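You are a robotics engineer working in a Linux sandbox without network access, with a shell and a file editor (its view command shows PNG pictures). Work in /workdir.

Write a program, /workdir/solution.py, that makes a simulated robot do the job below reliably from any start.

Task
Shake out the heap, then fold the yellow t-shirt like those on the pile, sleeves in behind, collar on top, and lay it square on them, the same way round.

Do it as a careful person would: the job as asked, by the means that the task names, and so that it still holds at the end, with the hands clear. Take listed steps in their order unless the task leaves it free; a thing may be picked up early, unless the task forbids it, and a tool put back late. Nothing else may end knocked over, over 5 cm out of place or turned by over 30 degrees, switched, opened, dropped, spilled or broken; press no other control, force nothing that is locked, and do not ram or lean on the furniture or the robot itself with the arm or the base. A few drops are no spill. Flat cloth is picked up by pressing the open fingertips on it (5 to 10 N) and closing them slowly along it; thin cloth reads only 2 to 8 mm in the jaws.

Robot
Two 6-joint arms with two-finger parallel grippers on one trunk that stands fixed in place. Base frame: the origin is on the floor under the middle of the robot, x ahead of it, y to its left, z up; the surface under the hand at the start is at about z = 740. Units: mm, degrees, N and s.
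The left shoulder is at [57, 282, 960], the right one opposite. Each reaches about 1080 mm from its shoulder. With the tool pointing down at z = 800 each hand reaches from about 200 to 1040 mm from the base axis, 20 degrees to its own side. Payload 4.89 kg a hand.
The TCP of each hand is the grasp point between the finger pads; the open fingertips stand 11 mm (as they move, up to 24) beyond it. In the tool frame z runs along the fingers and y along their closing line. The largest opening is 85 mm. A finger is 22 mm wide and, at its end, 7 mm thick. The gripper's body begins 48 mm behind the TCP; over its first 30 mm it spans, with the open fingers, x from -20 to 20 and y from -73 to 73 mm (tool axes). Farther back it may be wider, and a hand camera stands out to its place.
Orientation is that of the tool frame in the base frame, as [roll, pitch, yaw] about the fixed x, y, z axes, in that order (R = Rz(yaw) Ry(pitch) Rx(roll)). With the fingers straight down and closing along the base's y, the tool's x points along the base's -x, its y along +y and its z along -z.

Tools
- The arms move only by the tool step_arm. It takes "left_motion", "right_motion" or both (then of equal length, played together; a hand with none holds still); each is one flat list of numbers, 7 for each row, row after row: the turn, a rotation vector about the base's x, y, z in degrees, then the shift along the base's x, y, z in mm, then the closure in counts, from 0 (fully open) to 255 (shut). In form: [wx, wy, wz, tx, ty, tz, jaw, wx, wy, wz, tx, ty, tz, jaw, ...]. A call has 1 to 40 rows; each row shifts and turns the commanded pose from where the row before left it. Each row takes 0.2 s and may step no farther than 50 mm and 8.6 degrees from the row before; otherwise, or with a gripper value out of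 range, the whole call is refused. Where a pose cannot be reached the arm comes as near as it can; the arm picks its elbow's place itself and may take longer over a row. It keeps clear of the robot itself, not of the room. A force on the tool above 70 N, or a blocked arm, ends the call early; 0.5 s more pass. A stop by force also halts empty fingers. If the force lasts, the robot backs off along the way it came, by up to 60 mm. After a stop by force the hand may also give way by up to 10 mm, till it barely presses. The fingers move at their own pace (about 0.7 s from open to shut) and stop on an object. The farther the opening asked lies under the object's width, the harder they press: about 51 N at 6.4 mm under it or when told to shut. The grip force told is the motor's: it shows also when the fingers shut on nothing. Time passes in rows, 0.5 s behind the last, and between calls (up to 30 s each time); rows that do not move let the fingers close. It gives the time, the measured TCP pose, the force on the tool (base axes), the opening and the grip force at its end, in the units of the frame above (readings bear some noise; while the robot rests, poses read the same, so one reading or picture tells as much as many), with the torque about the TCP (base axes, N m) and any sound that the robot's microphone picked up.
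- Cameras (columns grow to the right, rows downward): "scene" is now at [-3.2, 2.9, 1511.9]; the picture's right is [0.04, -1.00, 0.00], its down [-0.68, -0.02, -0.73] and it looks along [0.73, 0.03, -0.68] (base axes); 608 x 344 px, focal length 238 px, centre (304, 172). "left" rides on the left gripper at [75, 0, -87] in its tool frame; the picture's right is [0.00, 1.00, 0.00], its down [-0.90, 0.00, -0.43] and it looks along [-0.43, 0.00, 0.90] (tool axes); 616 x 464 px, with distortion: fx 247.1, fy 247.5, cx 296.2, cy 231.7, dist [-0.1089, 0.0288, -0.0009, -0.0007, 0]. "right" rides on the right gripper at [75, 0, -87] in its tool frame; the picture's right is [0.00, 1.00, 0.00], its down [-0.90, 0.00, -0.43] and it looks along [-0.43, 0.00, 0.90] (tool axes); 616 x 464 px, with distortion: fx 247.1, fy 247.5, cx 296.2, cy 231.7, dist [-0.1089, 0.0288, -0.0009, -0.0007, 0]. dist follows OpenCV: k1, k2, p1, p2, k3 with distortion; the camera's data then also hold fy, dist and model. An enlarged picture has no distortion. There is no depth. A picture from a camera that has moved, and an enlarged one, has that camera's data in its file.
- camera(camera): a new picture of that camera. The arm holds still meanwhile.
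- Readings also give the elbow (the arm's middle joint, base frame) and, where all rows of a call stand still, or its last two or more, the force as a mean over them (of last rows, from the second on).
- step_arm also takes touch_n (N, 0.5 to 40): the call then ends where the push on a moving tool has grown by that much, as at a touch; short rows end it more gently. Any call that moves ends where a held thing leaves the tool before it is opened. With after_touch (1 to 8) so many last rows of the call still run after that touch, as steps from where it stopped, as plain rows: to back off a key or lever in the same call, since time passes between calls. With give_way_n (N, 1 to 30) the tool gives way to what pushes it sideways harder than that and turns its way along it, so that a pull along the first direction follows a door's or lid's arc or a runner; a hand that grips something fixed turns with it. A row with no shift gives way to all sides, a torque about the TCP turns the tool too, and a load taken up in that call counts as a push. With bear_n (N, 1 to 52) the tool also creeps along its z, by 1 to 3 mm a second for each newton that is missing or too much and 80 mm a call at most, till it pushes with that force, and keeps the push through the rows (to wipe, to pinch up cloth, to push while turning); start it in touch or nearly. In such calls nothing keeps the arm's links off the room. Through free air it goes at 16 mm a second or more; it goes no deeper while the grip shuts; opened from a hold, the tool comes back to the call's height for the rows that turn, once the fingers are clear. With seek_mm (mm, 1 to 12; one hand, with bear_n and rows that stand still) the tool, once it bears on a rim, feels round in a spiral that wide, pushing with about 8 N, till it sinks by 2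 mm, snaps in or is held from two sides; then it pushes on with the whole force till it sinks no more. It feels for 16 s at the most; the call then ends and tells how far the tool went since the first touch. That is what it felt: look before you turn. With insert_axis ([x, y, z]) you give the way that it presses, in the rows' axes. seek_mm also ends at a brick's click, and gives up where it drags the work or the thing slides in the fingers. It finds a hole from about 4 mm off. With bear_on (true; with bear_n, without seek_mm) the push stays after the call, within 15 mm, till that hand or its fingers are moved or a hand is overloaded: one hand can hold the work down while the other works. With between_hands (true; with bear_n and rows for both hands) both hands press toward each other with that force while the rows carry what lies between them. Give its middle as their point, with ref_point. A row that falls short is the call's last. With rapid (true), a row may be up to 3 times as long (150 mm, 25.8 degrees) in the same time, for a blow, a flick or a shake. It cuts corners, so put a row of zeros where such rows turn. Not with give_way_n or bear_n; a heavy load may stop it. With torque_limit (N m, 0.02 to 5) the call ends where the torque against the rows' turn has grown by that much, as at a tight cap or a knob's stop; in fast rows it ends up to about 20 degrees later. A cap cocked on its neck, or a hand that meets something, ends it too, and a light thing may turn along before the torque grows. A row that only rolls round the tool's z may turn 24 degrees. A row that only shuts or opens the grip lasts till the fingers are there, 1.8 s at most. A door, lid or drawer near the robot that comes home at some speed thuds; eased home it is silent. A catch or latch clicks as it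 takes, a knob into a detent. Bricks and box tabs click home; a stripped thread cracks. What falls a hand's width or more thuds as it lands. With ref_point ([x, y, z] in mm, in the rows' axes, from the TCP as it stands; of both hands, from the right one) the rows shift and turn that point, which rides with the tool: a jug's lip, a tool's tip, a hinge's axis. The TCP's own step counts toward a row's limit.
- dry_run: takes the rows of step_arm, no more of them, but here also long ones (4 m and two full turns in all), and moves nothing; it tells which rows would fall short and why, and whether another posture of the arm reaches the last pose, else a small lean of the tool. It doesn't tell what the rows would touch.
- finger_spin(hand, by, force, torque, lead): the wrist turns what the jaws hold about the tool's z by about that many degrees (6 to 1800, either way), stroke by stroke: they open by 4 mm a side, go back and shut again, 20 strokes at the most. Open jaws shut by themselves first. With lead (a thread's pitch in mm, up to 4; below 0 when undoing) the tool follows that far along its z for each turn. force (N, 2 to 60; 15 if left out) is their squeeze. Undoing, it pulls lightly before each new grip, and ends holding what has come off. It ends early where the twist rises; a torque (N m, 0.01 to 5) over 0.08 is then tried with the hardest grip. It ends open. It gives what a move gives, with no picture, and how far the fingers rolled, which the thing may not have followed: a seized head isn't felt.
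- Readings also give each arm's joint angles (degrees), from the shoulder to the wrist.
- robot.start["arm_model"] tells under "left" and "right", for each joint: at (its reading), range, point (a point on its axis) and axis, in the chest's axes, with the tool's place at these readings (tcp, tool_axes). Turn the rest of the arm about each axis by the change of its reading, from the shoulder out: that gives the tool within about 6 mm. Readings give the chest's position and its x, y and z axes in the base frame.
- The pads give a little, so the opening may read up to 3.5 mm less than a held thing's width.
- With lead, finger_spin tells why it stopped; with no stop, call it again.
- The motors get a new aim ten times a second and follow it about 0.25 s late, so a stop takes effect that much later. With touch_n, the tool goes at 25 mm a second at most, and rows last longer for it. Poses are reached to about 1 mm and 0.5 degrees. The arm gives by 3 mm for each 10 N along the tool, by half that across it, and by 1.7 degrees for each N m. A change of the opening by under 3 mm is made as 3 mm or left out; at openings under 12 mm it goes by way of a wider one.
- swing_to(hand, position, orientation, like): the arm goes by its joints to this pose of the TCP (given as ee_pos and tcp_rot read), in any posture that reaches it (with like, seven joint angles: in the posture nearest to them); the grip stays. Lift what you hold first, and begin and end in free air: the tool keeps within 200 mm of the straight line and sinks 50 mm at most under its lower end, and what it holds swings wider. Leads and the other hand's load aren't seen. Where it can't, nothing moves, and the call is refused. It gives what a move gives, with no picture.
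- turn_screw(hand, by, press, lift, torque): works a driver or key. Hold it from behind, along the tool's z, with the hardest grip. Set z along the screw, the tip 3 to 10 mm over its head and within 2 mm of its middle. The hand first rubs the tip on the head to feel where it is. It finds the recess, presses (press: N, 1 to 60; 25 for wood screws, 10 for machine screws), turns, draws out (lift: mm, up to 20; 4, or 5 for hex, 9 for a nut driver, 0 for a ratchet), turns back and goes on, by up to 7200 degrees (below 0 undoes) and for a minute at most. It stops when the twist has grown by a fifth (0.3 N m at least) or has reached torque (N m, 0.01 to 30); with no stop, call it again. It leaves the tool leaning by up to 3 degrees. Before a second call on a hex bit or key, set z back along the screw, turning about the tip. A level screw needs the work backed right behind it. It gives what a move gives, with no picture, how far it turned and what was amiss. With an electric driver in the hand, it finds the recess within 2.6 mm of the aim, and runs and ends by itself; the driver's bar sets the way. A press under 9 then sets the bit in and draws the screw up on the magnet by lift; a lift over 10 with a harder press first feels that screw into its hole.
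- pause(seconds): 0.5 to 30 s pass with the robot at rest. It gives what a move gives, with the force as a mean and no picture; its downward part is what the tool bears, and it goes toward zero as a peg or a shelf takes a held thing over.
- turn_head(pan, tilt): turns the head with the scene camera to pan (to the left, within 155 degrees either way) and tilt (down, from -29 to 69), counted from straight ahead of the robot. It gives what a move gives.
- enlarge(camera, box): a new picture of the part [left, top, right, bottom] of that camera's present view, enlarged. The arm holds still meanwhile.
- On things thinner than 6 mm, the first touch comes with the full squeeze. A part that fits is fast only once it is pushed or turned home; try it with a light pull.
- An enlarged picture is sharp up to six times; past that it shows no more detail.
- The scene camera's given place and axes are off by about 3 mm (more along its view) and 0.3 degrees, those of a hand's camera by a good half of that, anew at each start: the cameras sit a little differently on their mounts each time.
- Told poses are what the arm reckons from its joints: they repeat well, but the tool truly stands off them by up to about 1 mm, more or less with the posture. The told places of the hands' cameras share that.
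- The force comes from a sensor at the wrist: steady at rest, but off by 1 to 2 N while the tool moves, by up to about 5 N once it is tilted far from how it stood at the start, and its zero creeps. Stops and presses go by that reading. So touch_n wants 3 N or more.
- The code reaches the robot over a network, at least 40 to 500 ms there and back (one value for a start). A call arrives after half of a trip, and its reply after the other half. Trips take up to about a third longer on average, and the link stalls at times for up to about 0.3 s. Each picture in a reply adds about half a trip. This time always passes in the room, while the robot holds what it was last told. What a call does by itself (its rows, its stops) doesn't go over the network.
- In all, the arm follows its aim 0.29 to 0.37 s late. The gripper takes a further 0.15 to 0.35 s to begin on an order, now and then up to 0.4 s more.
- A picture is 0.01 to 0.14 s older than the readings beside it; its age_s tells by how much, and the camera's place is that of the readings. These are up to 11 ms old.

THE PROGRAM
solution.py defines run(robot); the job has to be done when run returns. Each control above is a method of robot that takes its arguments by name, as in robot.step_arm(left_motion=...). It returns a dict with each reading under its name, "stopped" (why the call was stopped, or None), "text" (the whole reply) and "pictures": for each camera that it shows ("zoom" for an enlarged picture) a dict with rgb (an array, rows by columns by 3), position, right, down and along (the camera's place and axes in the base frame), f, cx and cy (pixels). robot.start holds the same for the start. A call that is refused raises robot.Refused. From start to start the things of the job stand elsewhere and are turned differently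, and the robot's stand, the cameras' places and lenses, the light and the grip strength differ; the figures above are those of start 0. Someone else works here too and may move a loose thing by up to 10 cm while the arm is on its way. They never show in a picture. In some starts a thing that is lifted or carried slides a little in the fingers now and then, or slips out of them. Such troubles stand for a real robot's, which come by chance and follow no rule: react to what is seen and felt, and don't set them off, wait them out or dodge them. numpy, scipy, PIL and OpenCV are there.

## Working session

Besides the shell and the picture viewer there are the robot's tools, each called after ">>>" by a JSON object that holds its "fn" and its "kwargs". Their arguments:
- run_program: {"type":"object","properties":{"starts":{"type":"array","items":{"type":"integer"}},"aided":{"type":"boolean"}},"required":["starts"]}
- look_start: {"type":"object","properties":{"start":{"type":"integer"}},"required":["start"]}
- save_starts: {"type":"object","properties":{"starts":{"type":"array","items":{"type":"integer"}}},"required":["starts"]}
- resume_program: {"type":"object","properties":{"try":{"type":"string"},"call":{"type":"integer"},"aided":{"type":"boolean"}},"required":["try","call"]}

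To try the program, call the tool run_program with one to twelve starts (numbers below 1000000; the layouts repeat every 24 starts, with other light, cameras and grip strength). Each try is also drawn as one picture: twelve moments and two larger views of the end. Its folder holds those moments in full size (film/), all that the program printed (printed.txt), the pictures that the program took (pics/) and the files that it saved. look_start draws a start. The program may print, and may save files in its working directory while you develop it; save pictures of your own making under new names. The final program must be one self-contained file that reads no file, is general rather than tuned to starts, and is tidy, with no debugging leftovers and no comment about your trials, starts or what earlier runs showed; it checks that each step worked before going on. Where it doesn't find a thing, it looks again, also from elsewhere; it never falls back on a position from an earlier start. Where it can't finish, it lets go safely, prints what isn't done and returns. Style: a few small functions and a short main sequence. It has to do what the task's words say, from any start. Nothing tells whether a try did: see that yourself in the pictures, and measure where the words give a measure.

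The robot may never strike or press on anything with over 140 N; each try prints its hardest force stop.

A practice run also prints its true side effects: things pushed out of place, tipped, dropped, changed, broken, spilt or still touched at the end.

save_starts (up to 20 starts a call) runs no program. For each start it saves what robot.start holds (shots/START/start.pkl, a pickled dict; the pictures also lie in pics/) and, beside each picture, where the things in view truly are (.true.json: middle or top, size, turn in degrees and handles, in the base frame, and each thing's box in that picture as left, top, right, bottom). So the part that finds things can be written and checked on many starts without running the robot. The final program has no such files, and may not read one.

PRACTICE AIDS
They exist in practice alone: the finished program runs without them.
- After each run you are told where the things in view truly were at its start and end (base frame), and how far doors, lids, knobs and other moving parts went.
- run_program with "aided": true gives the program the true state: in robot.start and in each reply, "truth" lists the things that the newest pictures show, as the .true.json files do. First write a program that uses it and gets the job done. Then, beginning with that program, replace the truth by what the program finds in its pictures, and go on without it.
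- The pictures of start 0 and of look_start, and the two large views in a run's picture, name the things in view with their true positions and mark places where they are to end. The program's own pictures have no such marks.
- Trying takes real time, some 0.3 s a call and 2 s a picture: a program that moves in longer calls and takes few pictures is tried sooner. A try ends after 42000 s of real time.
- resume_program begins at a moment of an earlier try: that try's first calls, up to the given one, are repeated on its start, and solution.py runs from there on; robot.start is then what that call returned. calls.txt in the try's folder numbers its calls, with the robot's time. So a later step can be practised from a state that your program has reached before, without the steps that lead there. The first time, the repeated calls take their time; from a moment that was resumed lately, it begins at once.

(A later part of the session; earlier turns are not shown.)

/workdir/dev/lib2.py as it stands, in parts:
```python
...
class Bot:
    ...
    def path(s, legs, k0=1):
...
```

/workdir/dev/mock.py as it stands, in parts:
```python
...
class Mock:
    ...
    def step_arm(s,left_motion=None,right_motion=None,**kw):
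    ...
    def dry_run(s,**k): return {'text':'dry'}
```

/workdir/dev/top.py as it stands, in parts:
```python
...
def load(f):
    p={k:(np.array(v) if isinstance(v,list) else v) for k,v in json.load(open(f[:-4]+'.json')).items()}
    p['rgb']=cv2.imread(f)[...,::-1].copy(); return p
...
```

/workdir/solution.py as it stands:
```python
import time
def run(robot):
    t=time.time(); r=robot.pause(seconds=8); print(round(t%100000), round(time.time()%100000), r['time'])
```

```bash
cd /workdir; grep -A2 DRY runs/006_start12/log.txt runs/006_start13/log.txt | cut -c1-300; tail -22 runs/006_start16/log.txt | cut -c1-400; cat dev/kin.py
```

```text
runs/006_start12/log.txt:DRY a every row is in reach
runs/006_start12/log.txt:DRY b every row is in reach
runs/006_start12/log.txt:DRY c every row is in reach
runs/006_start12/log.txt:DRY d every row is in reach
runs/006_start12/log.txt-  TRUTH heap ABCD [[766, 15, 743], [804, 63, 742], [858, 13, 741], [716, 144, 742]] N [831, 107, 742] c [803, 56, 762] open 0.22 top 805.0 
runs/006_start12/log.txt-over[6] t=7.7 w=25 | l [706, 139, 836] d[-0.4, -0.3, -1.3] F[0.0, 0.8, -0.4] gap 25.7 gf 0.1
--
runs/006_start13/log.txt:DRY half 50 every row is in reach
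runs/006_start13/log.txt:DRY half 65 every row is in reach
runs/006_start13/log.txt:DRY half 80 every row is in reach
runs/006_start13/log.txt:DRY half lean every row is in reach
runs/006_start13/log.txt-  TRUTH heap ABCD [[746, -34, 743], [788, 11, 742], [837, -44, 741], [708, 99, 742]] N [818, 52, 742] c [786, 4, 762] open 0.22 top 805.0 
runs/006_start13/log.txt-over[6] t=7.0 w=21 | l [699, 94, 835] d[-0.8, -0.4, -2.7] F[0.1, -0.6, -1.1] gap 31.9 gf 0.0
hang length 514.0
turn[10] t=30.7 w=529 | r [480, 130, 1340] d[-0.3, -1.8, -5.7] F[0.7, 0.8, -0.6] gap 3.5 gf 9.5
  TRUTH turned ABCD [[508, 58, 819], [565, 118, 976], [484, 135, 1311], [490, 165, 856]] N [423, 151, 1087] c [483, 134, 1047] open 0.1 top 1326.0 
lay[13] t=34.5 w=630 | r [450, -270, 958] d[-0.2, -1.1, -6.1] F[0.6, -0.3, -0.4] gap 3.5 gf 9.0
  TRUTH laid ABCD [[507, 33, 742], [484, -113, 741], [451, -268, 927], [500, 89, 749]] N [419, -130, 758] c [472, -106, 783] open 0.26 top 943.0 
over[5] t=36.7 w=698 | l [502, 82, 834] d[-1.4, 0.3, -7.3] F[0.4, 0.3, 0.2] gap 39.9 gf 0.1
down[3] t=38.2 w=747 | l [502, 82, 763] d[0.9, -2.4, 1.2] F[1.0, -4.7, 18.4] gap 41.6 gf 4.8
close[1] t=40.1 w=810 | l [508, 63, 763] d[0.0, -0.3, 1.5] F[-1.3, -1.1, 14.2] gap 16.8 gf 11.6
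mass side -1.0
left yaw 16.599999999999994 -89.99999999999999
right yaw 103.62882138854299 -90.00000000000001
rise[22] t=43.8 w=916 | l [600, 270, 1220] d[-42.8, -92.4, -183.8] F[0.2, -0.4, -0.2] gap 2.4 gf 11.1 | r [600, -110, 1220] d[-74.6, -80.4, -106.6] F[0.1, -0.3, -0.6] gap 3.5 gf 8.9
  TRUTH both ABCD [[587, 15, 742], [509, -189, 750], [522, -190, 1088], [560, 175, 1020]] N [463, -9, 957] c [533, -29, 919] open 0.25 top 1103.0 
stretch[28] t=45.4 w=961 | l [600, 380, 1220] d[-41.0, -195.2, -176.7] F[-0.4, -0.6, 0.0] gap 2.4 gf 11.7 | r [600, -220, 1220] d[-74.3, 30.7, -105.8] F[0.2, 0.1, -0.6] gap 3.5 gf 9.1
half 191.10632511772081
shake[11] t=46.5 w=989 | l [650, 263, 1220] d[-82.8, -62.8, -141.6] F[0.1, -0.2, -0.2] gap 2.4 gf 11.5 | r [650, -103, 1220] d[-124.3, -84.6, -105.2] F[0.4, 0.1, -0.5] gap 3.5 gf 9.5
  TRUTH shaken ABCD [[605, 84, 742], [523, -167, 754], [522, -187, 1090], [570, 198, 1062]] N [478, 16, 988] c [542, -5, 943] open 0.26 top 1104.0 
z0 1233.0
lay[27] t=47.9 w=1023 | l [335, 263, 778] d[254.1, -56.7, 316.3] F[-0.1, -0.2, 0.0] gap 2.4 gf 11.7 | r [335, -103, 778] d[192.7, -82.3, 337.8] F[0.2, -0.2, -0.5] gap 3.5 gf 9.1
open[1] t=49.3 w=1052 | l [589, 206, 1094] d[-0.2, 0.0, 0.0] F[-0.4, -0.3, 0.2] gap 30.4 gf 0.1 | r [528, -185, 1116] d[-0.1, 0.0, 0.0] F[0.0, -0.5, -0.2] gap 29.7 gf 0.0
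away[11] t=50.8 w=1062 | l [450, 500, 1000] d[122.9, -261.9, 186.0] F[0.5, -0.1, -0.3] gap 30.4 gf 0.1 | r [450, -480, 1000] d[76.8, 294.9, 230.4] F[0.0, 0.0, 0.0] gap 29.7 gf 0.1
  TRUTH flat ABCD [[607, 110, 742], [524, -143, 741], [505, -216, 757], [578, 238, 749]] N [451, 26, 742] c [544, 2, 754] open 0.39 top 801.0 
import numpy as np
from scipy.spatial.transform import Rotation as Rot
def ik(hand, p, R):
    """returns reach margin (mm, >0 ok), joints (approx), key points"""
    s = 1 if hand=='left' else -1
    M = R.as_matrix(); z = M[:,2]
    base = np.array([60, 420*s, 960.])
    W = np.asarray(p,float) - 242*z
    d = W[:2]-base[:2]; r = np.linalg.norm(d)
    if r < 140: return -999, None, None
    ang = np.arctan2(d[1], d[0]) + s*np.arcsin(134/r)
    f = np.array([np.cos(ang), np.sin(ang), 0]); n = np.array([-f[1], f[0], 0])
    a5 = np.cross(z, n); k = np.linalg.norm(a5)
    a5 = a5/max(k,1e-6)
    W1 = W - 100*a5
    u, v = (W1-base)@f, W1[2]-960
    D = np.hypot(u, v)
    c = np.clip((D*D-425**2-392**2)/(2*425*392), -1, 1); el = np.arccos(c)
    sh = np.arctan2(v,u) + np.arctan2(392*np.sin(el), 425+392*np.cos(el))
    E = base + 425*(np.cos(sh)*f + np.sin(sh)*np.array([0,0,1.]))
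    j5 = np.degrees(np.arccos(np.clip(-s*z@n,-1,1)))
    j6 = np.degrees(np.arctan2(M[:,1]@a5, -M[:,0]@a5))*-s
    return 816-D, dict(j1=-s*np.degrees(ang), sh=90-np.degrees(sh), el=np.degrees(el), j5=j5, j6=j6), dict(E=E, W1=W1, W=W, n=n*s, tcp=np.asarray(p,float), z=z, x=M[:,0], y=M[:,1])
if __name__=='__main__':
    D=Rot.from_euler('xyz',[180,0,180],degrees=True)
    for h,p in [('left',[615.3,271.9,1043.1]),('right',[529.8,-183,1099]),('left',[801,50,765.7]),('left',[707.3,51.6,1233.6])]:
        print(ik(h,p,D)[:2])
    print(ik('left',[753.2,63.8,983.6],Rot.from_euler('xyz',[-179.9,-23.9,179.8],degrees=True))[:2])
```

```bash
mkdir -p /workdir/dev && cd /workdir && cat > dev/lib3.py <<'E'
import numpy as np, cv2, time
from scipy.spatial.transform import Rotation as Rot
from scipy import ndimage as ndi

DOWN = Rot.from_euler('xyz', [180, 0, 180], degrees=True)
HANDS = ('left', 'right'); SIDE = {'left': 1, 'right': -1}
TZ = 740.
def A(*x): return np.array(x, float)
def norm(v): return float(np.linalg.norm(v))
def unit(v): return np.asarray(v, float)/max(norm(v), 1e-9)
def perp(d): return A(-d[1], d[0])
def ang(d): return float(np.degrees(np.arctan2(d[1], d[0])))
def heading(a): return A(np.cos(np.radians(a)), np.sin(np.radians(a)))
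def wrap(a, m=360): return (a+m/2) % m-m/2
def yaw_for(h, d, near=None):
    near = -25*SIDE[h] if near is None else near
    return near+wrap(ang(d)-90-near, 180)
def rotation(yaw, lean): return Rot.from_rotvec([lean[1], -lean[0], 0], degrees=True)*Rot.from_euler('z', yaw, degrees=True)*DOWN
def margin(h, tip, z):
    s = SIDE[h]; base = A(60, 420*s, 960); W = tip-266*z
    d = W[:2]-base[:2]; a = np.arctan2(d[1], d[0])+s*np.arcsin(min(1, 134/norm(d)))
    f = A(np.cos(a), np.sin(a), 0); W1 = W-100*unit(np.cross(z, A(-f[1], f[0], 0)))-base
    return 816-np.hypot(W1@f, W1[2])
def tool_pose(h, aim):
    out = unit(aim[:2]-A(60, 420*SIDE[h]))
    for extra in np.arange(0, 120, 1.):
        lean = aim[4:6]+out*extra; a = np.radians(norm(lean)); z = A(*(unit(lean)*np.sin(a)), -np.cos(a))
        if margin(h, aim[:3], z) > 12: break
    return aim[:3]-24*z, rotation(aim[3], lean)
LOG = open('log.txt', 'w')
def log(*a): print(*a, file=LOG, flush=True)
def leg(xy=None, z=None, yaw=None, lean=None, gap=None):
    v = np.full(7, np.nan)
    for where, x in ((slice(0, 2), xy), (2, None if z is None else TZ+z), (3, yaw), (slice(4, 6), lean), (6, gap)):
        if x is not None: v[where] = x
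    return v

class Bot:
    def __init__(s, robot):
        s.r = robot; s.last = robot.start; s.scene = robot.start['pictures'].get('scene'); s.aim = {}
        for h in HANDS:
            p, R = s.pose(h); z = R.apply([0, 0, 1]); lean = unit(z[:2])*np.degrees(np.arccos(min(1, -z[2])))
            yaw = ang((rotation(0, lean)*DOWN).inv().apply(R.apply([-1, 0, 0])))
            s.aim[h] = A(*(p+24*z), yaw, *lean, s.last[h+'_finger_gap'] if s.last[h+'_finger_gap'] > 12 else 0)
        s.w0 = time.time()
    def pose(s, h): return A(*s.last[h+'_ee_pos']), Rot.from_euler('xyz', s.last[h+'_tcp_rot'], degrees=True)
    def xy(s, h): return s.aim[h][:2].copy()
    def rows(s, legs, step):
        hands = [h for h in HANDS if any(h in l for l in legs)]
        aim = {h: s.aim[h].copy() for h in hands}; pose = {h: s.pose(h) for h in hands}; rows = {h: [] for h in hands}
        for l in legs:
            goal = {h: np.where(np.isnan(l.get(h, leg())), aim[h], l.get(h, leg())) for h in hands}
            st = l.get('step', step)
            for n in range(1, 200):
                new = {h: [] for h in hands}; ok = True; last = dict(pose)
                for k in range(1, n+1):
                    for h in hands:
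                        p, R = tool_pose(h, aim[h]+(goal[h]-aim[h])*k/n)
                        turn, shift = (R*last[h][1].inv()).as_rotvec(degrees=True), p-last[h][0]
                        slack = k == 1 and n > 60
                        ok &= norm(shift) <= max(st, 20 if k == 1 else 0) and norm(turn) <= (8.5 if step < 50 else 25)
                        new[h].append([*turn, *shift, int(np.clip(round(255-3*goal[h][6]), 0, 255))]); last[h] = p, R
                    if not ok: break
                if ok: break
            else: raise RuntimeError('no path')
            for h in hands: rows[h] += new[h]
            aim, pose = goal, last
        return rows, aim
    def go(s, tag, *legs, step=49, **kw):
        rows, aim = s.rows(legs, step); n = len(next(iter(rows.values())))
        if step > 50: kw['rapid'] = True
        for i in range(0, n, 40):
            s.last = rep = s.r.step_arm(**{h+'_motion': [x if j == 6 else float(x) for r in v[i:i+40] for j, x in enumerate(r)] for h, v in rows.items()}, **kw)
            if rep['stopped']: break
        txt = f"{tag}[{n}] t={rep['time']} w={time.time()-s.w0:.0f}"
        for h in rows:
            p, R = s.pose(h); tip = p+R.apply([0, 0, 24]); d = tip-aim[h][:3]
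            txt += f" | {h[0]} {np.round(aim[h]).astype(int).tolist()} d{d.round(1).tolist()} F{rep[h+'_wrist_force']} gap {rep[h+'_finger_gap']} gf {rep[h+'_gripper_force']}"
            s.aim[h] = aim[h]; s.aim[h][:3] = tip
            if rep['stopped'] and 'touch_n' not in kw or norm(d) > 25:
                z = R.apply([0, 0, 1]); lean = unit(z[:2])*np.degrees(np.arccos(min(1, -z[2])))
                s.aim[h][3:6] = ang((rotation(0, lean)*DOWN).inv().apply(R.apply([-1, 0, 0]))), *lean
        log(txt); extra = rep['text'].split('head pan, tilt')[-1].split('\n')[1:]
        if extra or rep['stopped']: log('   ', rep['stopped'], extra)
        return rep
    def dry(s, tag, *legs):
        rows, aim = s.rows(legs, 49)
        try: t = s.r.dry_run(**{h+'_motion': [float(x) for r in v[:40] for x in r] for h, v in rows.items()})['text']
        except Exception as e: t = repr(e)
        log('DRY', tag, t); return 'every row' in t
    def zoom(s, pts, tag=''):
        uv = project(s.scene, pts); lo, hi = uv.min(0), uv.max(0)
        box = [int(max(0, lo[0])), int(max(0, lo[1])), int(min(608, hi[0])), int(min(344, hi[1]))]
        rep = s.r.enlarge(camera='scene', box=box); s.tell(rep, tag)
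        return rep['pictures']['zoom']
    def tell(s, rep, tag=''):
        for t in rep.get('truth') or []:
            if 'green' in t['name']: s.pile = t
            if 'yellow' in t['name']:
                s.tee = t; s.oc = np.array(t['own_corners']); s.neck = np.array(t['neck']); s.c = np.array(t['centre'])
                log('  TRUTH', tag, 'ABCD', s.oc.astype(int).tolist(), 'N', s.neck.astype(int).tolist(), 'c', s.c.astype(int).tolist(), 'open', t['lies_open'], 'top', t['top_z'], 'corners', np.array(t['corners']).astype(int).tolist(), {k: v for k, v in t.items() if k not in ('name','own_corners','neck','centre','lies_open','top_z','corners','box')} or '')

def cube(c, r):
    return [np.array(c)+np.array(r)*[i, j, k] for i in (-1, 1) for j in (-1, 1) for k in (-1, 1)]
def project(pic, P):
    d = np.asarray(P, float) - pic['position']
    z = d @ pic['along']
    return np.stack([pic['cx'] + pic['f']*(d @ pic['right'])/z, pic['cy'] + pic.get('fy', pic['f'])*(d @ pic['down'])/z], -1)
def cloth_points(pic, z=744):
    X, Y = np.meshgrid(np.arange(200, 1050, 2.), np.arange(-700, 760, 2.), indexing='ij')
    uv = project(pic, np.dstack([X, Y, X*0+z])).astype(np.float32)
    rgb = pic['rgb'].astype(np.float32)
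    im = cv2.remap(rgb, uv[..., 0], uv[..., 1], cv2.INTER_LINEAR)
    ok = (im.sum(2) > 300) & (im[..., 0] > im[..., 2]*1.1) & (im[..., 2] > 0.45*im[..., 1])
    im = im/np.median(im[ok], 0)*A(215, 190, 150)
    m = ((2*im[..., 1]-im[..., 0]-im[..., 2])/(im[..., 1]+60) > 0.17) & (im[..., 0] > 0.95*im[..., 1])
    m = ndi.binary_opening(m, iterations=1)
    lab, n = ndi.label(m); m = ndi.binary_fill_holes(lab == 1+np.argmax(np.bincount(lab[m])[1:]))
    return np.stack([X[m], Y[m]], 1)
def which(robot):
    S = {0: [615.3, 271.9], 1: [542.9, 139.2], 2: [549.7, 111.3], 3: [553.3, 92.8], 4: [473.6, 23.9], 5: [563.1, 206.7], 6: [661.4, 252.3], 7: [642.3, 314.2], 8: [597.6, 241.1], 9: [604.1, 303.3], 10: [471.9, -49.4], 11: [599.0, 333.7], 12: [590.2, 196.5], 13: [585.5, 212.0], 14: [664.6, 262.6], 15: [563.6, 191.9], 16: [520.1, 209.2], 17: [531.8, 176.5], 18: [658.1, 297.5], 19: [558.9, 212.0], 20: [540.3, 149.3], 21: [553.2, 90.7], 22: [532.9, 173.6], 23: [564.3, 184.6]}
    return min(S, key=lambda k: np.linalg.norm(np.array(S[k])-robot.start['left_ee_pos'][:2]))
E
cat > dev/e4.py <<'E'
V = {7:  dict(mode='U2', deepS=30, shift=1, fg=(36, 28), tilt=40, cross=1, stroke=1, shake2=1, pk=(60, 40, 0)),
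     1:  dict(mode='U2', deepS=20, shift=0, fg=(36, 32), tilt=40, cross=0, stroke=0, shake2=0, pk=(50, 32, 0)),
     12: dict(mode='U1', shift=0, fg=(30, 26), tilt=20, cross=1, stroke=1, shake2=0, pk=(50, 30, 35)),
     17: dict(mode='U1', shift=1, fg=(30, 22), tilt=50, cross=0, stroke=0, shake2=1, pk=(70, 50, 0)),
     13: dict(mode='U3', shift=1, fg=(44, 36), tilt=40, cross=1, stroke=0, shake2=0, pk=(60, 45, 35)),
     6:  dict(mode='U3', shift=0, fg=(30, 26), tilt=50, cross=0, stroke=1, shake2=1, pk=(44, 26, 0))}
PARK = {h: leg([430, 470*SIDE[h]], 260, 0, [0, 0]) for h in HANDS}

def pinch(b, spots, gap, deep, thick=2, yaw={}, shift=1, tilt=0, look=True):
    G = {h: (e[:2]+u*(deep-gap/2), u) for h, (e, u) in spots.items()}
    z = thick-2+gap/2*np.sin(np.radians(tilt))
    b.go('over', {h: leg(p, 100, yaw_for(h, u, yaw.get(h)), u*tilt, gap) for h, (p, u) in G.items()}, step=120)
    if look:
        for h in G: b.r.camera(camera=h)
    b.go('down', {h: leg(z=z+14) for h in G}, {h: leg(z=z+1) for h in G})
    z = {h: b.aim[h][2]-TZ for h in G}
    legs = [{h: leg(p+u*gap/2*f*shift, z[h]-f*gap/2*np.sin(np.radians(tilt)), gap=gap*(1-f)) for h, (p, u) in G.items()} for f in (0, .5, 1)]
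    b.go('close', *legs, bear_n=7)
    for h in G: b.aim[h][2] -= 0

def corner(b, pts, c):
    c = c[:2]; near = pts[np.linalg.norm(pts-c, axis=1) < 45]
    if len(near) < 20: return c, unit(b.c[:2]-c)
    u = unit(near.mean(0)-c); near = pts[np.linalg.norm(pts-c, axis=1) < 20]
    if len(near): c = c+u*max(-15, ((near-c)@u).min())
    return c, u

def release(b, out, gap=26, back=35):
    "out: hand -> direction in which the hand leaves"
    b.go('open', {h: leg(gap=gap) for h in out})
    up = {h: b.aim[h][2]-TZ+(back*np.cos(np.radians(norm(b.aim[h][4:6])))*0.6 if norm(b.aim[h][4:6]) > 5 else 0) for h in out}
    b.go('away', {h: leg(b.xy(h)+d*back, up[h]) for h, d in out.items()}, {h: leg(z=up[h]+100) for h in out}, {h: PARK[h] for h in out}, step=120)

def table(b, tag, c=(580, 100), r=(270, 310)): return cloth_points(b.zoom(cube([*c, 740], [*r, 0]), tag))

def fold(b, ends, tilt, k=0.7, zend=12):
    P0 = {h: b.xy(h) for h in ends}; n = 9; legs = []
    for i in range(1, n+1):
        f = i/n; w = (1-np.cos(np.pi*f))/4+f/2
        legs.append({h: leg(P0[h]+(e-P0[h])*w, 2+k*norm(e-P0[h])*np.sqrt(max(0, w*(1-w)))+zend*min(1, 3*f), lean=unit(P0[h]-e)*tilt*f) for h, e in ends.items()})
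    b.go('fold', *legs)
    return {h: unit(e-P0[h]) for h, e in ends.items()}

def run(robot):
    b = Bot(robot); k = which(robot); v = V[k]; log(k, v); b.tell(robot.start)
    b.go('park', PARK, step=120)
    b.zoom(cube([750, -280, 760], [250, 200, 0]))
    Y = max(0, b.pile['centre'][1]+330)
    def both(x, half, z, **kw): return {h: leg([x, Y+SIDE[h]*half], z, **{a: c[h] if isinstance(c, dict) else c for a, c in kw.items()}) for h in HANDS}
    pts = cloth_points(b.zoom(cube(b.c, [140, 140, 30]), 'heap'))
    D = b.oc[3][:2]; u = unit(b.c[:2]-D); rot = ang(b.oc[2]-b.oc[3])-ang([114, -156])
    precise = (D-heading(ang(u)+62)*12, heading(ang(u)+12))
    if v['mode'] == 'U2':
        S = b.c[:2]+heading(ang([98, -60])+rot)*115; d = heading(rot-20)
        log('S', S)
        G = {'left': precise, 'right': (S, -d)}
        pinch(b, {'right': G['right']}, 40, v['deepS'], thick=8)
        pinch(b, {'left': G['left']}, 30, 19)
    else:
        if v['mode'] == 'U1': pinch(b, {'left': precise}, 30, 19)
        else: pinch(b, {'left': (D, u)}, 50, 43, thick=7)
        p = b.xy('left')
        b.go('drag', dict(left=leg(z=40)), dict(left=leg(p-u*120, 55)), dict(left=leg(p-u*330, 35)))
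        if v['mode'] == 'U3': release(b, {'left': -u}, 45, 0)
        pts = table(b, 'dragged', c=b.c[:2]-u*150, r=(240, 260))
        pinch(b, {'right': corner(b, pts, b.oc[2])}, 40, 32)
        if v['mode'] == 'U3':
            D = b.oc[3][:2]; u = unit(b.c[:2]-D)
            pinch(b, {'left': (D-heading(ang(u)+62)*12, heading(ang(u)+12))}, 30, 19)
    turn = wrap(90-ang(b.xy('left')-b.xy('right'))); d0 = norm(b.xy('left')-b.xy('right'))
    yaw = {h: float(np.clip(b.aim[h][3]+turn, -110, 110)) for h in HANDS}
    b.go('rise', {h: leg(z=60) for h in HANDS}, both(600, max(d0/2, 160), 480, yaw=yaw))
    b.zoom(cube([600, Y, 1000], [40, 300, 250]), 'both')
    b.go('stretch', dict(both(600, 300, 480), step=10), touch_n=3)
    half = norm(b.xy('left')-b.xy('right'))/2; log('half', half); half -= 8
    b.go('shake', *[both(x, half, z) for x, z in ((600, 480), (700, 530), (600, 460), (700, 530), (600, 460), (600, 460), (650, 480))], step=149)
    b.zoom(cube([650, Y, 1000], [40, 300, 250]), 'shaken')
    b.go('lay', both(800, half, 420), both(400, half, 50), both(350, half, 20), step=70)
    release(b, {h: A(-1, 0) for h in HANDS}, back=0)
    pts = table(b, 'laid', c=(560, Y))
    # hem pass
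    hem = sorted(b.oc[:2, :2], key=lambda p: -p[1]); l = unit(hem[0]-hem[1]); a = -perp(l)
    if norm(hem[0]-hem[1]) < 230 or abs(ang(a)) > 50: print('hem not free', hem); return
    def edge(p, out, reach=40):
        band = pts[(np.abs((pts-p)@perp(out)) < 8) & (np.abs((pts-p)@out) < reach)]
        return p+out*((band-p)@out).max() if len(band) else p
    spots = {h: (edge(p-SIDE[h]*l*14, a, 25), -a) for h, p in zip(HANDS, hem)}
    pinch(b, spots, *v['fg'], yaw=dict(left=-90, right=90), shift=v['shift'])
    half = norm(b.xy('left')-b.xy('right'))/2
    b.go('rise', {h: leg(z=50) for h in HANDS}, both(480, half-5, 490, yaw=dict(left=-90, right=90)))
    b.go('stretch', dict(both(480, 200, 490), step=10), touch_n=3)
    half = norm(b.xy('left')-b.xy('right'))/2; log('half', half); half -= 5
    if v['shake2']: b.go('shake', *[both(x, half, z) for x, z in ((480, 490), (560, 540), (480, 480), (560, 540), (480, 480), (480, 480))], step=149)
    b.zoom(cube([480, Y, 1000], [40, 300, 250]), 'hem hang')
    b.go('lay', both(330, half, 470), both(330, half, 470), both(420, half, 385), both(775, half, 30), both(800, half, 7))
    release(b, {h: A(1, 0) for h in HANDS}, back=35*v['stroke'])
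    pts = table(b, 'flat', c=(580, Y))
    if b.tee['lies_open'] < 0.7: print('not open', b.tee['lies_open']); return
    hem = sorted(b.oc[:2, :2], key=lambda p: -p[1]); l = unit(hem[0]-hem[1]); a = -perp(l)
    t = pts@a; body = pts[(t > t.max()-220) & (t < t.max()-30)]@l
    mid = (np.percentile(body, 1)+np.percentile(body, 99))/2; w = 90
    for s in (1, -1):
        t = pts@a; q = s*(pts@l-mid); t1 = np.percentile(t, 99.5); t0 = t.min()
        top = t < t0+220; tipq = q[top].max(); tt = np.mean(t[top & (q > tipq-15)])
        P = dict(far=edge(a*(t1-18)+l*(mid+s*150), s*l), near=edge(a*tt+l*(mid+s*tipq), s*l))
        same, other = HANDS[::s]; opts = [{same: 'near', other: 'far'}, {same: 'far', other: 'near'}]
        for o in opts: b.dry(str(o), {h: leg(P[w_], 100, 0) for h, w_ in o.items()}, {h: leg(z=0) for h in o}, {h: leg(P[w_]-s*l*2*(s*(P[w_]@l-mid)-w), 10, lean=s*l*v['tilt']) for h, w_ in o.items()})
        o = opts[v['cross']]
        pinch(b, {h: (P[w_], -s*l) for h, w_ in o.items()}, *v['fg'], shift=v['shift'], yaw=dict(left=0, right=0))
        ends = {h: P[w_]-s*l*(2*(s*(P[w_]@l-mid)-w)-v['fg'][1]*0.7-4) for h, w_ in o.items()}
        out = fold(b, ends, v['tilt'], zend=10 if s > 0 else 14)
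        b.zoom(cube([580, Y, 760], [270, 250, 20]), 'folding')
        release(b, out)
        pts = table(b, 'side', c=(580, Y), r=(270, 270))
    t = pts@a; q = pts@l; mid = (np.percentile(q, 2)+np.percentile(q, 98))/2; t0 = np.percentile(t, 0.3); t1 = np.percentile(t, 99.5)
    spots = {h: (edge(a*t1+l*(mid+SIDE[h]*62), a), -a) for h in HANDS}
    pinch(b, spots, 42, 34, thick=5, yaw=dict(left=-90, right=90), shift=v['shift'])
    out = fold(b, {h: b.xy(h)+a*(t0+8+34*0.7-b.xy(h)@a) for h in HANDS}, v['tilt'], k=0.6, zend=22)
    b.zoom(cube([480, Y, 760], [180, 200, 20]), 'folding')
    release(b, out, 30)
    pts = table(b, 'half', c=(480, Y), r=(180, 200))
    t = pts@a; q = pts@l; mid = (np.percentile(q, 2)+np.percentile(q, 98))/2; t1 = np.percentile(t, 99.5)-12; Lp = t1-t.min(); log('packet', Lp, np.ptp(q))
    gap, deep, tilt = v['pk']
    pinch(b, {'right': (l*mid+a*t1, -a)}, gap, deep, thick=12, yaw=dict(right=90), tilt=tilt)
    pc = A(*b.pile['centre'][:2]); pa = heading(b.pile['yaw']+90); p = b.xy('right'); Lh = Lp-deep*0.7
    def at(xy, z, **kw): return dict(right=leg(xy, z, **kw))
    b.go('lift', at(p-a*Lh*0.2, Lh*0.6, lean=[0, 0]), at(p-a*Lh*0.6, Lh+30), at(p-a*Lh*0.3, Lh+80), at(pc+pa*125, 42+Lh+30, yaw=90+ang(pa), lean=pa*20))
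    b.zoom(cube([*pc, 880], [130, 160, 130]), 'carried')
    b.go('lay', at(pc+pa*128, 42+Lh+8), at(pc+pa*(110-Lh*0.25), 42+Lh*0.8), at(pc+pa*(112-Lh*0.85), 42+Lh*0.25, lean=pa*50), at(pc+pa*(112-Lh), 42+14, lean=pa*55))
    b.zoom(cube([*pc, 800], [160, 160, 40]), 'down')
    release(b, {'right': -pa}, 34, 50)
    b.zoom(cube([*pc, 790], [160, 160, 30]), 'end')
E
cat dev/lib3.py dev/e4.py > solution.py
cat > dev/t4.py <<'E'
import sys, os, json; sys.path[:0]=['/workdir','/workdir/dev']
os.chdir('/tmp')
from mock import *
import solution as S, numpy as np, time
for st in S.V:
    class M(Mock):
        def enlarge(s,camera,box):
            assert box[2]>box[0] and box[3]>box[1], box
            return dict(pictures={'zoom':s.start['pictures']['scene']},truth=s.start['truth'])
        def camera(s,camera): return {}
    m=M(st); T=json.load(open(f'/workdir/shots/{st}/pics/000_scene.true.json'))['things']; m.start['truth']=T
    rect=lambda x0,x1,y0,y1: np.mgrid[x0:x1:2.,y0:y1:2.].reshape(2,-1).T
    tell=S.Bot.tell; P=[None]
    def fake(b,rep,tag=''):
        tell(b,rep,tag); Y=max(0,b.pile['centre'][1]+330) if hasattr(b,'pile') else 0; P[0]=rect(300,740,Y-160,Y+160)
        if tag=='dragged': b.oc[2]=[640,100,742]; P[0]=rect(400,640,100,300); b.oc[3]=[480,400,742]; b.c=np.array([560,300,750.])
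        if tag=='laid': b.oc=np.array([[730,Y+160,742],[730,Y-160,742],[330,350,742],[330,-130,742.]])
        if tag in('flat','side'):
            b.oc=np.array([[820,Y+160,742],[820,Y-160,742],[330,350,742],[330,-130,742.]]); b.tee['lies_open']=1
            P[0]=np.vstack([rect(375,820,Y-160,Y+160),rect(430,530,Y-240,Y+240)])
        if tag=='half': P[0]=rect(375,600,Y-92,Y+92)
    S.Bot.tell=fake; S.cloth_points=lambda pic: P[0]; t=time.time()
    S.run(m); print(st,'t',m.t,m.calls,time.time()-t); S.Bot.tell=tell
E
python dev/t4.py; tail -50 /tmp/log.txt | cut -c1-200
```

```text
  REACH call 11 {'left': (11, array([350., 351., 784.]), 637, {'j1': -13, 'sh': 1, 'el': 155, 'j5': 90, 'j6': -12})}
  REACH call 12 {'left': (0, array([350., 351., 784.]), 637, {'j1': -13, 'sh': 1, 'el': 155, 'j5': 90, 'j6': -12})}
  REACH call 13 {'left': (0, array([350., 351., 784.]), 637, {'j1': -13, 'sh': 1, 'el': 155, 'j5': 90, 'j6': -12})}
  REACH call 38 {'left': (16, array([391., 180., 782.]), 623, {'j1': 27, 'sh': 39, 'el': 153, 'j5': 107, 'j6': -69})}
  REACH call 39 {'left': (0, array([391., 180., 782.]), 623, {'j1': 27, 'sh': 39, 'el': 153, 'j5': 107, 'j6': -69})}
  REACH call 40 {'left': (2, array([371., 238., 924.]), 637, {'j1': 14, 'sh': -18, 'el': 155, 'j5': 97, 'j6': -60})}
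7 t 93.8000000000004 47 0.2093181610107422
1 t 91.60000000000038 46 0.1597144603729248
  REACH call 12 {'left': (11, array([350., 327., 784.]), 630, {'j1': -8, 'sh': 2, 'el': 154, 'j5': 90, 'j6': 21})}
  REACH call 13 {'left': (0, array([350., 327., 784.]), 630, {'j1': -8, 'sh': 2, 'el': 154, 'j5': 90, 'j6': 21})}
  REACH call 14 {'left': (0, array([350., 327., 784.]), 630, {'j1': -8, 'sh': 2, 'el': 154, 'j5': 90, 'j6': 21})}
12 t 94.40000000000042 47 0.18033695220947266
  REACH call 12 {'left': (11, array([350., 278., 784.]), 611, {'j1': 2, 'sh': 5, 'el': 151, 'j5': 90, 'j6': 33})}
  REACH call 13 {'left': (0, array([350., 278., 784.]), 611, {'j1': 2, 'sh': 5, 'el': 151, 'j5': 90, 'j6': 33})}
  REACH call 14 {'left': (0, array([350., 278., 784.]), 611, {'j1': 2, 'sh': 5, 'el': 151, 'j5': 90, 'j6': 33})}
  REACH call 41 {'left': (3, array([383., 250., 947.]), 612, {'j1': 9, 'sh': -23, 'el': 152, 'j5': 95, 'j6': -46})}
17 t 96.00000000000043 48 0.1752183437347412
  REACH call 17 {'left': (11, array([350., 335., 784.]), 633, {'j1': -10, 'sh': 2, 'el': 154, 'j5': 90, 'j6': 14})}
  REACH call 18 {'left': (0, array([350., 335., 784.]), 633, {'j1': -10, 'sh': 2, 'el': 154, 'j5': 90, 'j6': 14})}
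  REACH call 19 {'left': (0, array([350., 335., 784.]), 633, {'j1': -10, 'sh': 2, 'el': 154, 'j5': 90, 'j6': 14})}
  REACH call 43 {'left': (16, array([391., 164., 782.]), 610, {'j1': 30, 'sh': 38, 'el': 151, 'j5': 109, 'j6': -66})}
  REACH call 44 {'left': (0, array([391., 164., 782.]), 610, {'j1': 30, 'sh': 38, 'el': 151, 'j5': 109, 'j6': -66})}
  REACH call 45 {'left': (2, array([371., 225., 924.]), 629, {'j1': 17, 'sh': -16, 'el': 154, 'j5': 99, 'j6': -58})}
13 t 100.80000000000047 52 0.18847227096557617
6 t 103.20000000000046 53 0.17308568954467773
close[3] t=38.8 w=0 | l [727, 146, 741, -90, 0, 0, 0] d[0.0, 0.0, 0.0] F[0.0, 0.0, 0.0] gap 3.0 gf 0.0 | r [727, -146, 741, 90, 0, 0, 0] d[0.0, 0.0, 0.0] F[0.0, 0.0, 0.0] gap 3.0 gf 0.0
rise[12] t=42.0 w=0 | l [480, 141, 1230, -90, 0, 0, 0] d[0.0, 0.0, 0.0] F[0.0, 0.0, 0.0] gap 3.0 gf 0.0 | r [480, -141, 1230, 90, 0, 0, 0] d[0.0, 0.0, 0.0] F[0.0, 0.0, 0.0] gap 3.0 gf 0.0
stretch[6] t=43.6 w=0 | l [480, 200, 1230, -90, 0, 0, 0] d[0.0, -19.6, 0.0] F[0.0, 0.0, 0.0] gap 3.0 gf 0.0 | r [480, -200, 1230, 90, 0, 0, 0] d[0.0, 19.6, 0.0] F[0.0, 0.0, 0.0] gap 3.0 gf 0.0
    touch []
half 180.4
shake[6] t=45.6 w=0 | l [480, 175, 1220, -90, 0, 0, 0] d[0.0, 0.0, 0.0] F[0.0, 0.0, 0.0] gap 3.0 gf 0.0 | r [480, -175, 1220, 90, 0, 0, 0] d[0.0, 0.0, 0.0] F[0.0, 0.0, 0.0] gap 3.0 gf 0.0
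  TRUTH hem hang ABCD [[632, -84, 743], [690, -64, 742], [707, -136, 741], [660, 51, 742]] N [736, -42, 742] c [685, -69, 762] open 0.22 top 805.0 corners [[573, -69, 755], [673, -164, 756], [795, -56
lay[20] t=50.4 w=0 | l [800, 175, 747, -90, 0, 0, 0] d[0.0, 0.0, 0.0] F[0.0, 0.0, 0.0] gap 3.0 gf 0.0 | r [800, -175, 747, 90, 0, 0, 0] d[0.0, 0.0, 0.0] F[0.0, 0.0, 0.0] gap 3.0 gf 0.0
open[1] t=51.4 w=0 | l [800, 175, 747, -90, 0, 0, 26] d[0.0, 0.0, 0.0] F[0.0, 0.0, 0.0] gap 26.000000000000004 gf 0.0 | r [800, -175, 747, 90, 0, 0, 26] d[0.0, 0.0, 0.0] F[0.0, 0.0, 0.0] gap 26.000000
away[7] t=53.6 w=0 | l [430, 470, 1000, 0, 0, 0, 26] d[0.0, 0.0, 0.0] F[0.0, 0.0, 0.0] gap 26.000000000000004 gf 0.0 | r [430, -470, 1000, 0, 0, 0, 26] d[0.0, 0.0, 0.0] F[0.0, 0.0, 0.0] gap 26.0000000
  TRUTH flat ABCD [[632, -84, 743], [690, -64, 742], [707, -136, 741], [660, 51, 742]] N [736, -42, 742] c [685, -69, 762] open 0.22 top 805.0 corners [[573, -69, 755], [673, -164, 756], [795, -56, 75
DRY {'left': 'near', 'right': 'far'} dry
DRY {'left': 'far', 'right': 'near'} dry
over[7] t=55.8 w=0 | l [479, 227, 840, 0, 0, 0, 30] d[0.0, 0.0, 0.0] F[0.0, 0.0, 0.0] gap 29.999999999999996 gf 0.0 | r [799, 147, 840, 0, 0, 0, 30] d[0.0, -0.0, -0.0] F[0.0, 0.0, 0.0] gap 29.99999999
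down[3] t=57.2 w=0 | l [479, 227, 741, 0, 0, 0, 30] d[0.0, 0.0, 0.0] F[0.0, 0.0, 0.0] gap 29.999999999999996 gf 0.0 | r [799, 147, 741, 0, 0, 0, 30] d[0.0, 0.1, -0.0] F[0.0, 0.0, 0.0] gap 29.999999999
close[3] t=58.6 w=0 | l [479, 227, 741, 0, 0, 0, 0] d[0.0, 0.0, 0.0] F[0.0, 0.0, 0.0] gap 3.0 gf 0.0 | r [799, 147, 741, 0, 0, 0, 0] d[-0.0, -0.0, 0.0] F[0.0, 0.0, 0.0] gap 3.0 gf 0.0
fold[11] t=61.6 w=0 | l [479, -38, 752, 0, 0, 50, 0] d[0.0, -0.0, -0.0] F[0.0, 0.0, 0.0] gap 3.0 gf 0.0 | r [799, 42, 752, 0, 0, 50, 0] d[-0.0, -0.0, 0.1] F[0.0, 0.0, 0.0] gap 3.0 gf 0.0
  TRUTH folding ABCD [[632, -84, 743], [690, -64, 742], [707, -136, 741], [660, 51, 742]] N [736, -42, 742] c [685, -69, 762] open 1 top 805.0 corners [[573, -69, 755], [673, -164, 756], [795, -56, 75
open[1] t=62.6 w=0 | l [479, -38, 752, 0, 0, 50, 26] d[0.0, 0.0, 0.0] F[0.0, 0.0, 0.0] gap 26.000000000000004 gf 0.0 | r [799, 42, 752, 0, 0, 50, 26] d[0.0, 0.0, 0.0] F[0.0, 0.0, 0.0] gap 26.000000000
away[8] t=65.0 w=0 | l [430, 470, 1000, 0, 0, 0, 26] d[0.0, 0.0, 0.0] F[0.0, 0.0, 0.0] gap 26.000000000000004 gf 0.0 | r [430, -470, 1000, 0, 0, 0, 26] d[0.0, 0.0, 0.0] F[0.0, 0.0, 0.0] gap 26.0000000
  TRUTH side ABCD [[632, -84, 743], [690, -64, 742], [707, -136, 741], [660, 51, 742]] N [736, -42, 742] c [685, -69, 762] open 1 top 805.0 corners [[573, -69, 755], [673, -164, 756], [795, -56, 750],
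DRY {'right': 'near', 'left': 'far'} dry
DRY {'right': 'far', 'left': 'near'} dry
over[7] t=67.2 w=0 | l [799, -149, 840, 0, 0, 0, 30] d[0.0, 0.0, -0.0] F[0.0, 0.0, 0.0] gap 29.999999999999996 gf 0.0 | r [479, -229, 840, 0, 0, 0, 30] d[0.0, 0.0, 0.0] F[0.0, 0.0, 0.0] gap 29.9999999
down[3] t=68.6 w=0 | l [799, -149, 741, 0, 0, 0, 30] d[0.0, 0.0, 0.1] F[0.0, 0.0, 0.0] gap 29.999999999999996 gf 0.0 | r [479, -229, 741, 0, 0, 0, 30] d[0.0, 0.0, 0.0] F[0.0, 0.0, 0.0] gap 29.99999999
close[3] t=70.0 w=0 | l [799, -149, 741, 0, 0, 0, 0] d[-0.0, -0.1, 0.0] F[0.0, 0.0, 0.0] gap 3.0 gf 0.0 | r [479, -229, 741, 0, 0, 0, 0] d[0.0, 0.0, 0.0] F[0.0, 0.0, 0.0] gap 3.0 gf 0.0
fold[11] t=73.0 w=0 | l [799, -44, 756, 0, 0, -50, 0] d[-0.0, 0.0, -0.0] F[0.0, 0.0, 0.0] gap 3.0 gf 0.0 | r [479, 36, 756, 0, 0, -50, 0] d[0.0, 0.0, -0.0] F[0.0, 0.0, 0.0] gap 3.0 gf 0.0
  TRUTH folding ABCD [[632, -84, 743], [690, -64, 742], [707, -136, 741], [660, 51, 742]] N [736, -42, 742] c [685, -69, 762] open 1 top 805.0 corners [[573, -69, 755], [673, -164, 756], [795, -56, 75
open[1] t=74.0 w=0 | l [799, -44, 756, 0, 0, -50, 26] d[0.0, 0.0, 0.0] F[0.0, 0.0, 0.0] gap 26.000000000000004 gf 0.0 | r [479, 36, 756, 0, 0, -50, 26] d[0.0, 0.0, 0.0] F[0.0, 0.0, 0.0] gap 26.0000000
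away[8] t=76.4 w=0 | l [430, 470, 1000, 0, 0, 0, 26] d[0.0, 0.0, 0.0] F[0.0, 0.0, 0.0] gap 26.000000000000004 gf 0.0 | r [430, -470, 1000, 0, 0, 0, 26] d[0.0, 0.0, 0.0] F[0.0, 0.0, 0.0] gap 26.0000000
  TRUTH side ABCD [[632, -84, 743], [690, -64, 742], [707, -136, 741], [660, 51, 742]] N [736, -42, 742] c [685, -69, 762] open 1 top 805.0 corners [[573, -69, 755], [673, -164, 756], [795, -56, 750],
over[5] t=78.2 w=0 | l [806, 61, 840, -90, 0, 0, 42] d[0.0, 0.0, 0.0] F[0.0, 0.0, 0.0] gap 42.0 gf 0.0 | r [806, -63, 840, 90, 0, 0, 42] d[0.0, -0.0, 0.0] F[0.0, 0.0, 0.0] gap 42.0 gf 0.0
down[3] t=79.6 w=0 | l [806, 61, 744, -90, 0, 0, 42] d[0.0, -0.0, 0.0] F[0.0, 0.0, 0.0] gap 42.0 gf 0.0 | r [806, -63, 744, 90, 0, 0, 42] d[0.0, 0.0, 0.0] F[0.0, 0.0, 0.0] gap 42.0 gf 0.0
close[3] t=81.0 w=0 | l [806, 61, 744, -90, 0, 0, 0] d[0.0, 0.0, 0.0] F[0.0, 0.0, 0.0] gap 3.0 gf 0.0 | r [806, -63, 744, 90, 0, 0, 0] d[0.0, 0.0, 0.0] F[0.0, 0.0, 0.0] gap 3.0 gf 0.0
fold[18] t=85.4 w=0 | l [407, 61, 764, -90, 50, 0, 0] d[-0.0, 0.0, -0.0] F[0.0, 0.0, 0.0] gap 3.0 gf 0.0 | r [407, -63, 764, 90, 50, 0, 0] d[-0.0, -0.0, -0.0] F[0.0, 0.0, 0.0] gap 3.0 gf 0.0
  TRUTH folding ABCD [[632, -84, 743], [690, -64, 742], [707, -136, 741], [660, 51, 742]] N [736, -42, 742] c [685, -69, 762] open 1 top 805.0 corners [[573, -69, 755], [673, -164, 756], [795, -56, 75
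open[1] t=86.4 w=0 | l [407, 61, 764, -90, 50, 0, 30] d[0.0, 0.0, 0.0] F[0.0, 0.0, 0.0] gap 29.999999999999996 gf 0.0 | r [407, -63, 764, 90, 50, 0, 30] d[0.0, 0.0, 0.0] F[0.0, 0.0, 0.0] gap 29.999999
away[7] t=88.6 w=0 | l [430, 470, 1000, 0, 0, 0, 30] d[0.0, 0.0, 0.0] F[0.0, 0.0, 0.0] gap 29.999999999999996 gf 0.0 | r [430, -470, 1000, 0, 0, 0, 30] d[0.0, 0.0, 0.0] F[0.0, 0.0, 0.0] gap 29.9999999
  TRUTH half ABCD [[632, -84, 743], [690, -64, 742], [707, -136, 741], [660, 51, 742]] N [736, -42, 742] c [685, -69, 762] open 1 top 805.0 corners [[573, -69, 755], [673, -164, 756], [795, -56, 750],
packet 212.0 182.0
over[5] t=90.4 w=0 | r [583, -1, 840, 90, 0, 0, 44] d[0.0, -0.0, 0.0] F[0.0, 0.0, 0.0] gap 43.99999999999999 gf 0.0
down[3] t=91.8 w=0 | r [583, -1, 751, 90, 0, 0, 44] d[0.0, 0.0, 0.0] F[0.0, 0.0, 0.0] gap 43.99999999999999 gf 0.0
close[3] t=93.2 w=0 | r [561, -1, 751, 90, 0, 0, 0] d[0.0, 0.0, 0.0] F[0.0, 0.0, 0.0] gap 3.0 gf 0.0
lift[18] t=97.6 w=0 | r [871, -296, 1006, 106, 19, 6, 0] d[0.0, 0.0, 0.0] F[0.0, 0.0, 0.0] gap 3.0 gf 0.0
  TRUTH carried ABCD [[632, -84, 743], [690, -64, 742], [707, -136, 741], [660, 51, 742]] N [736, -42, 742] c [685, -69, 762] open 1 top 805.0 corners [[573, -69, 755], [673, -164, 756], [795, -56, 75
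lay[8] t=100.0 w=0 | r [672, -353, 796, 106, 53, 15, 0] d[0.0, -0.0, -0.1] F[0.0, 0.0, 0.0] gap 3.0 gf 0.0
  TRUTH down ABCD [[632, -84, 743], [690, -64, 742], [707, -136, 741], [660, 51, 742]] N [736, -42, 742] c [685, -69, 762] open 1 top 805.0 corners [[573, -69, 755], [673, -164, 756], [795, -56, 750],
open[1] t=101.0 w=0 | r [672, -353, 796, 106, 53, 15, 34] d[0.0, 0.0, 0.0] F[0.0, 0.0, 0.0] gap 34.0 gf 0.0
away[7] t=103.2 w=0 | r [430, -470, 1000, 0, 0, 0, 34] d[0.0, 0.0, 0.0] F[0.0, 0.0, 0.0] gap 34.0 gf 0.0
  TRUTH end ABCD [[632, -84, 743], [690, -64, 742], [707, -136, 741], [660, 51, 742]] N [736, -42, 742] c [685, -69, 762] open 1 top 805.0 corners [[573, -69, 755], [673, -164, 756], [795, -56, 750], 
```

>>> {"fn": "run_program", "kwargs": {"starts": [7,1,12,17,13,6], "aided": true}}

```text
start 7: the program ran to its end; ended at 37 s after 20 calls; force stops 0; side effects: none; picture: runs/009_start7/film.png
truly, at the start (base frame, mm): yellow t-shirt middle [804.0, 10.0, 762.0], its own corners (two of the hem, then the upper outer ends) [[760.0, -24.0, 743.0], [807.0, 17.0, 742.0], [850.0, -43.0, 741.0], [736.0, 113.0, 742.0]], the middle of its top edge [841.0, 55.0, 742.0], 22% lying open; folded green t-shirt middle [682.0, -211.0, 771.0], turned -93.0 degrees; folded blue t-shirt middle [692.0, -211.0, 750.0], turned -96.0 degrees
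truly, at the end (base frame, mm): yellow t-shirt middle [587.0, 409.0, 759.0], its own corners (two of the hem, then the upper outer ends) [[626.0, 478.0, 764.0], [599.0, 454.0, 742.0], [674.0, 397.0, 741.0], [357.0, 406.0, 764.0]], the middle of its top edge [601.0, 416.0, 781.0], 27% lying open; folded green t-shirt middle [682.0, -211.0, 771.0], turned -93.0 degrees
hem not free [array([626., 478.]), array([599., 454.])]

start 1: the program ran to its end; ended at 41 s after 20 calls; force stops 0; side effects: none; picture: runs/009_start1/film.png
truly, at the start (base frame, mm): yellow t-shirt middle [787.0, -67.0, 762.0], its own corners (two of the hem, then the upper outer ends) [[750.0, -109.0, 743.0], [788.0, -60.0, 742.0], [842.0, -111.0, 741.0], [700.0, 20.0, 742.0]], the middle of its top edge [814.0, -17.0, 742.0], 22% lying open; folded green t-shirt middle [741.0, -353.0, 771.0], turned -90.0 degrees; folded blue t-shirt middle [751.0, -350.0, 750.0], turned -92.0 degrees
truly, at the end (base frame, mm): yellow t-shirt middle [578.0, 295.0, 757.0], its own corners (two of the hem, then the upper outer ends) [[672.0, 283.0, 799.0], [492.0, 319.0, 741.0], [634.0, 303.0, 741.0], [358.0, 291.0, 754.0]], the middle of its top edge [599.0, 312.0, 765.0], 29% lying open; folded green t-shirt middle [741.0, -353.0, 771.0], turned -90.0 degrees; folded blue t-shirt middle [751.0, -350.0, 750.0], turned -92.0 degrees
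hem not free [array([492., 319.]), array([672., 283.])]

start 12: the program ran to its end; ended at 136 s after 79 calls; force stops 0; side effects: none; picture: runs/009_start12/film.png
truly, at the start (base frame, mm): yellow t-shirt middle [803.0, 56.0, 762.0], its own corners (two of the hem, then the upper outer ends) [[766.0, 15.0, 743.0], [804.0, 63.0, 742.0], [858.0, 13.0, 741.0], [716.0, 144.0, 742.0]], the middle of its top edge [831.0, 107.0, 742.0], 22% lying open; folded green t-shirt middle [652.0, -235.0, 771.0], turned -96.0 degrees; folded blue t-shirt middle [662.0, -237.0, 750.0], turned -98.0 degrees
truly, at the end (base frame, mm): yellow t-shirt middle [676.0, -241.0, 799.0], its own corners (two of the hem, then the upper outer ends) [[741.0, -238.0, 793.0], [725.0, -283.0, 787.0], [780.0, -303.0, 763.0], [692.0, -214.0, 796.0]], the middle of its top edge [765.0, -271.0, 775.0], 26% lying open; folded green t-shirt middle [651.0, -235.0, 771.0], turned -96.0 degrees; folded blue t-shirt middle [661.0, -237.0, 750.0], turned -98.0 degrees
truly, parts that move: table lamp switch slides from 0 (shut) to 2 (open) mm: -0 at the start, -0 to -0 on the way, -0 at the end

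start 17: the program ran to its end; ended at 123 s after 80 calls; force stops 0; side effects: none; picture: runs/009_start17/film.png
truly, at the start (base frame, mm): yellow t-shirt middle [757.0, 24.0, 762.0], its own corners (two of the hem, then the upper outer ends) [[704.0, 9.0, 743.0], [762.0, 29.0, 742.0], [780.0, -43.0, 741.0], [732.0, 144.0, 742.0]], the middle of its top edge [808.0, 51.0, 742.0], 22% lying open; folded green t-shirt middle [742.0, -287.0, 771.0], turned -92.0 degrees; folded blue t-shirt middle [752.0, -286.0, 750.0], turned -94.0 degrees
truly, at the end (base frame, mm): yellow t-shirt middle [750.0, -298.0, 801.0], its own corners (two of the hem, then the upper outer ends) [[823.0, -284.0, 783.0], [815.0, -413.0, 771.0], [768.0, -321.0, 794.0], [873.0, -225.0, 755.0]], the middle of its top edge [813.0, -286.0, 788.0], 27% lying open; folded green t-shirt middle [741.0, -287.0, 771.0], turned -92.0 degrees

start 13: the program ran to its end; ended at 57 s after 29 calls; force stops 0; side effects: none; picture: runs/009_start13/film.png
truly, at the start (base frame, mm): yellow t-shirt middle [786.0, 4.0, 762.0], its own corners (two of the hem, then the upper outer ends) [[746.0, -34.0, 743.0], [788.0, 11.0, 742.0], [837.0, -44.0, 741.0], [708.0, 99.0, 742.0]], the middle of its top edge [818.0, 52.0, 742.0], 22% lying open; folded green t-shirt middle [655.0, -227.0, 771.0], turned -100.0 degrees; folded blue t-shirt middle [665.0, -230.0, 750.0], turned -102.0 degrees
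truly, at the end (base frame, mm): yellow t-shirt middle [568.0, -200.0, 791.0], its own corners (two of the hem, then the upper outer ends) [[605.0, -204.0, 783.0], [647.0, -245.0, 808.0], [337.0, -190.0, 762.0], [699.0, -215.0, 783.0]], the middle of its top edge [561.0, -144.0, 793.0], 27% lying open; folded green t-shirt middle [655.0, -227.0, 771.0], turned -100.0 degrees; folded blue t-shirt middle [665.0, -230.0, 750.0], turned -102.0 degrees
hem not free [array([ 605., -204.]), array([ 647., -245.])]

start 6: the program ran to its end; ended at 61 s after 29 calls; force stops 0; side effects: none; picture: runs/009_start6/film.png
truly, at the start (base frame, mm): yellow t-shirt middle [685.0, -69.0, 762.0], its own corners (two of the hem, then the upper outer ends) [[632.0, -84.0, 743.0], [690.0, -64.0, 742.0], [707.0, -136.0, 741.0], [660.0, 51.0, 742.0]], the middle of its top edge [736.0, -42.0, 742.0], 22% lying open; folded green t-shirt middle [751.0, -330.0, 771.0], turned -74.0 degrees; folded blue t-shirt middle [760.0, -318.0, 750.0], turned -77.0 degrees
truly, at the end (base frame, mm): yellow t-shirt middle [571.0, -286.0, 771.0], its own corners (two of the hem, then the upper outer ends) [[556.0, -252.0, 741.0], [650.0, -232.0, 781.0], [340.0, -285.0, 765.0], [650.0, -303.0, 782.0]], the middle of its top edge [578.0, -232.0, 759.0], 25% lying open; folded green t-shirt middle [751.0, -330.0, 771.0], turned -74.0 degrees
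hem not free [array([ 650., -232.]), array([ 556., -252.])]
```

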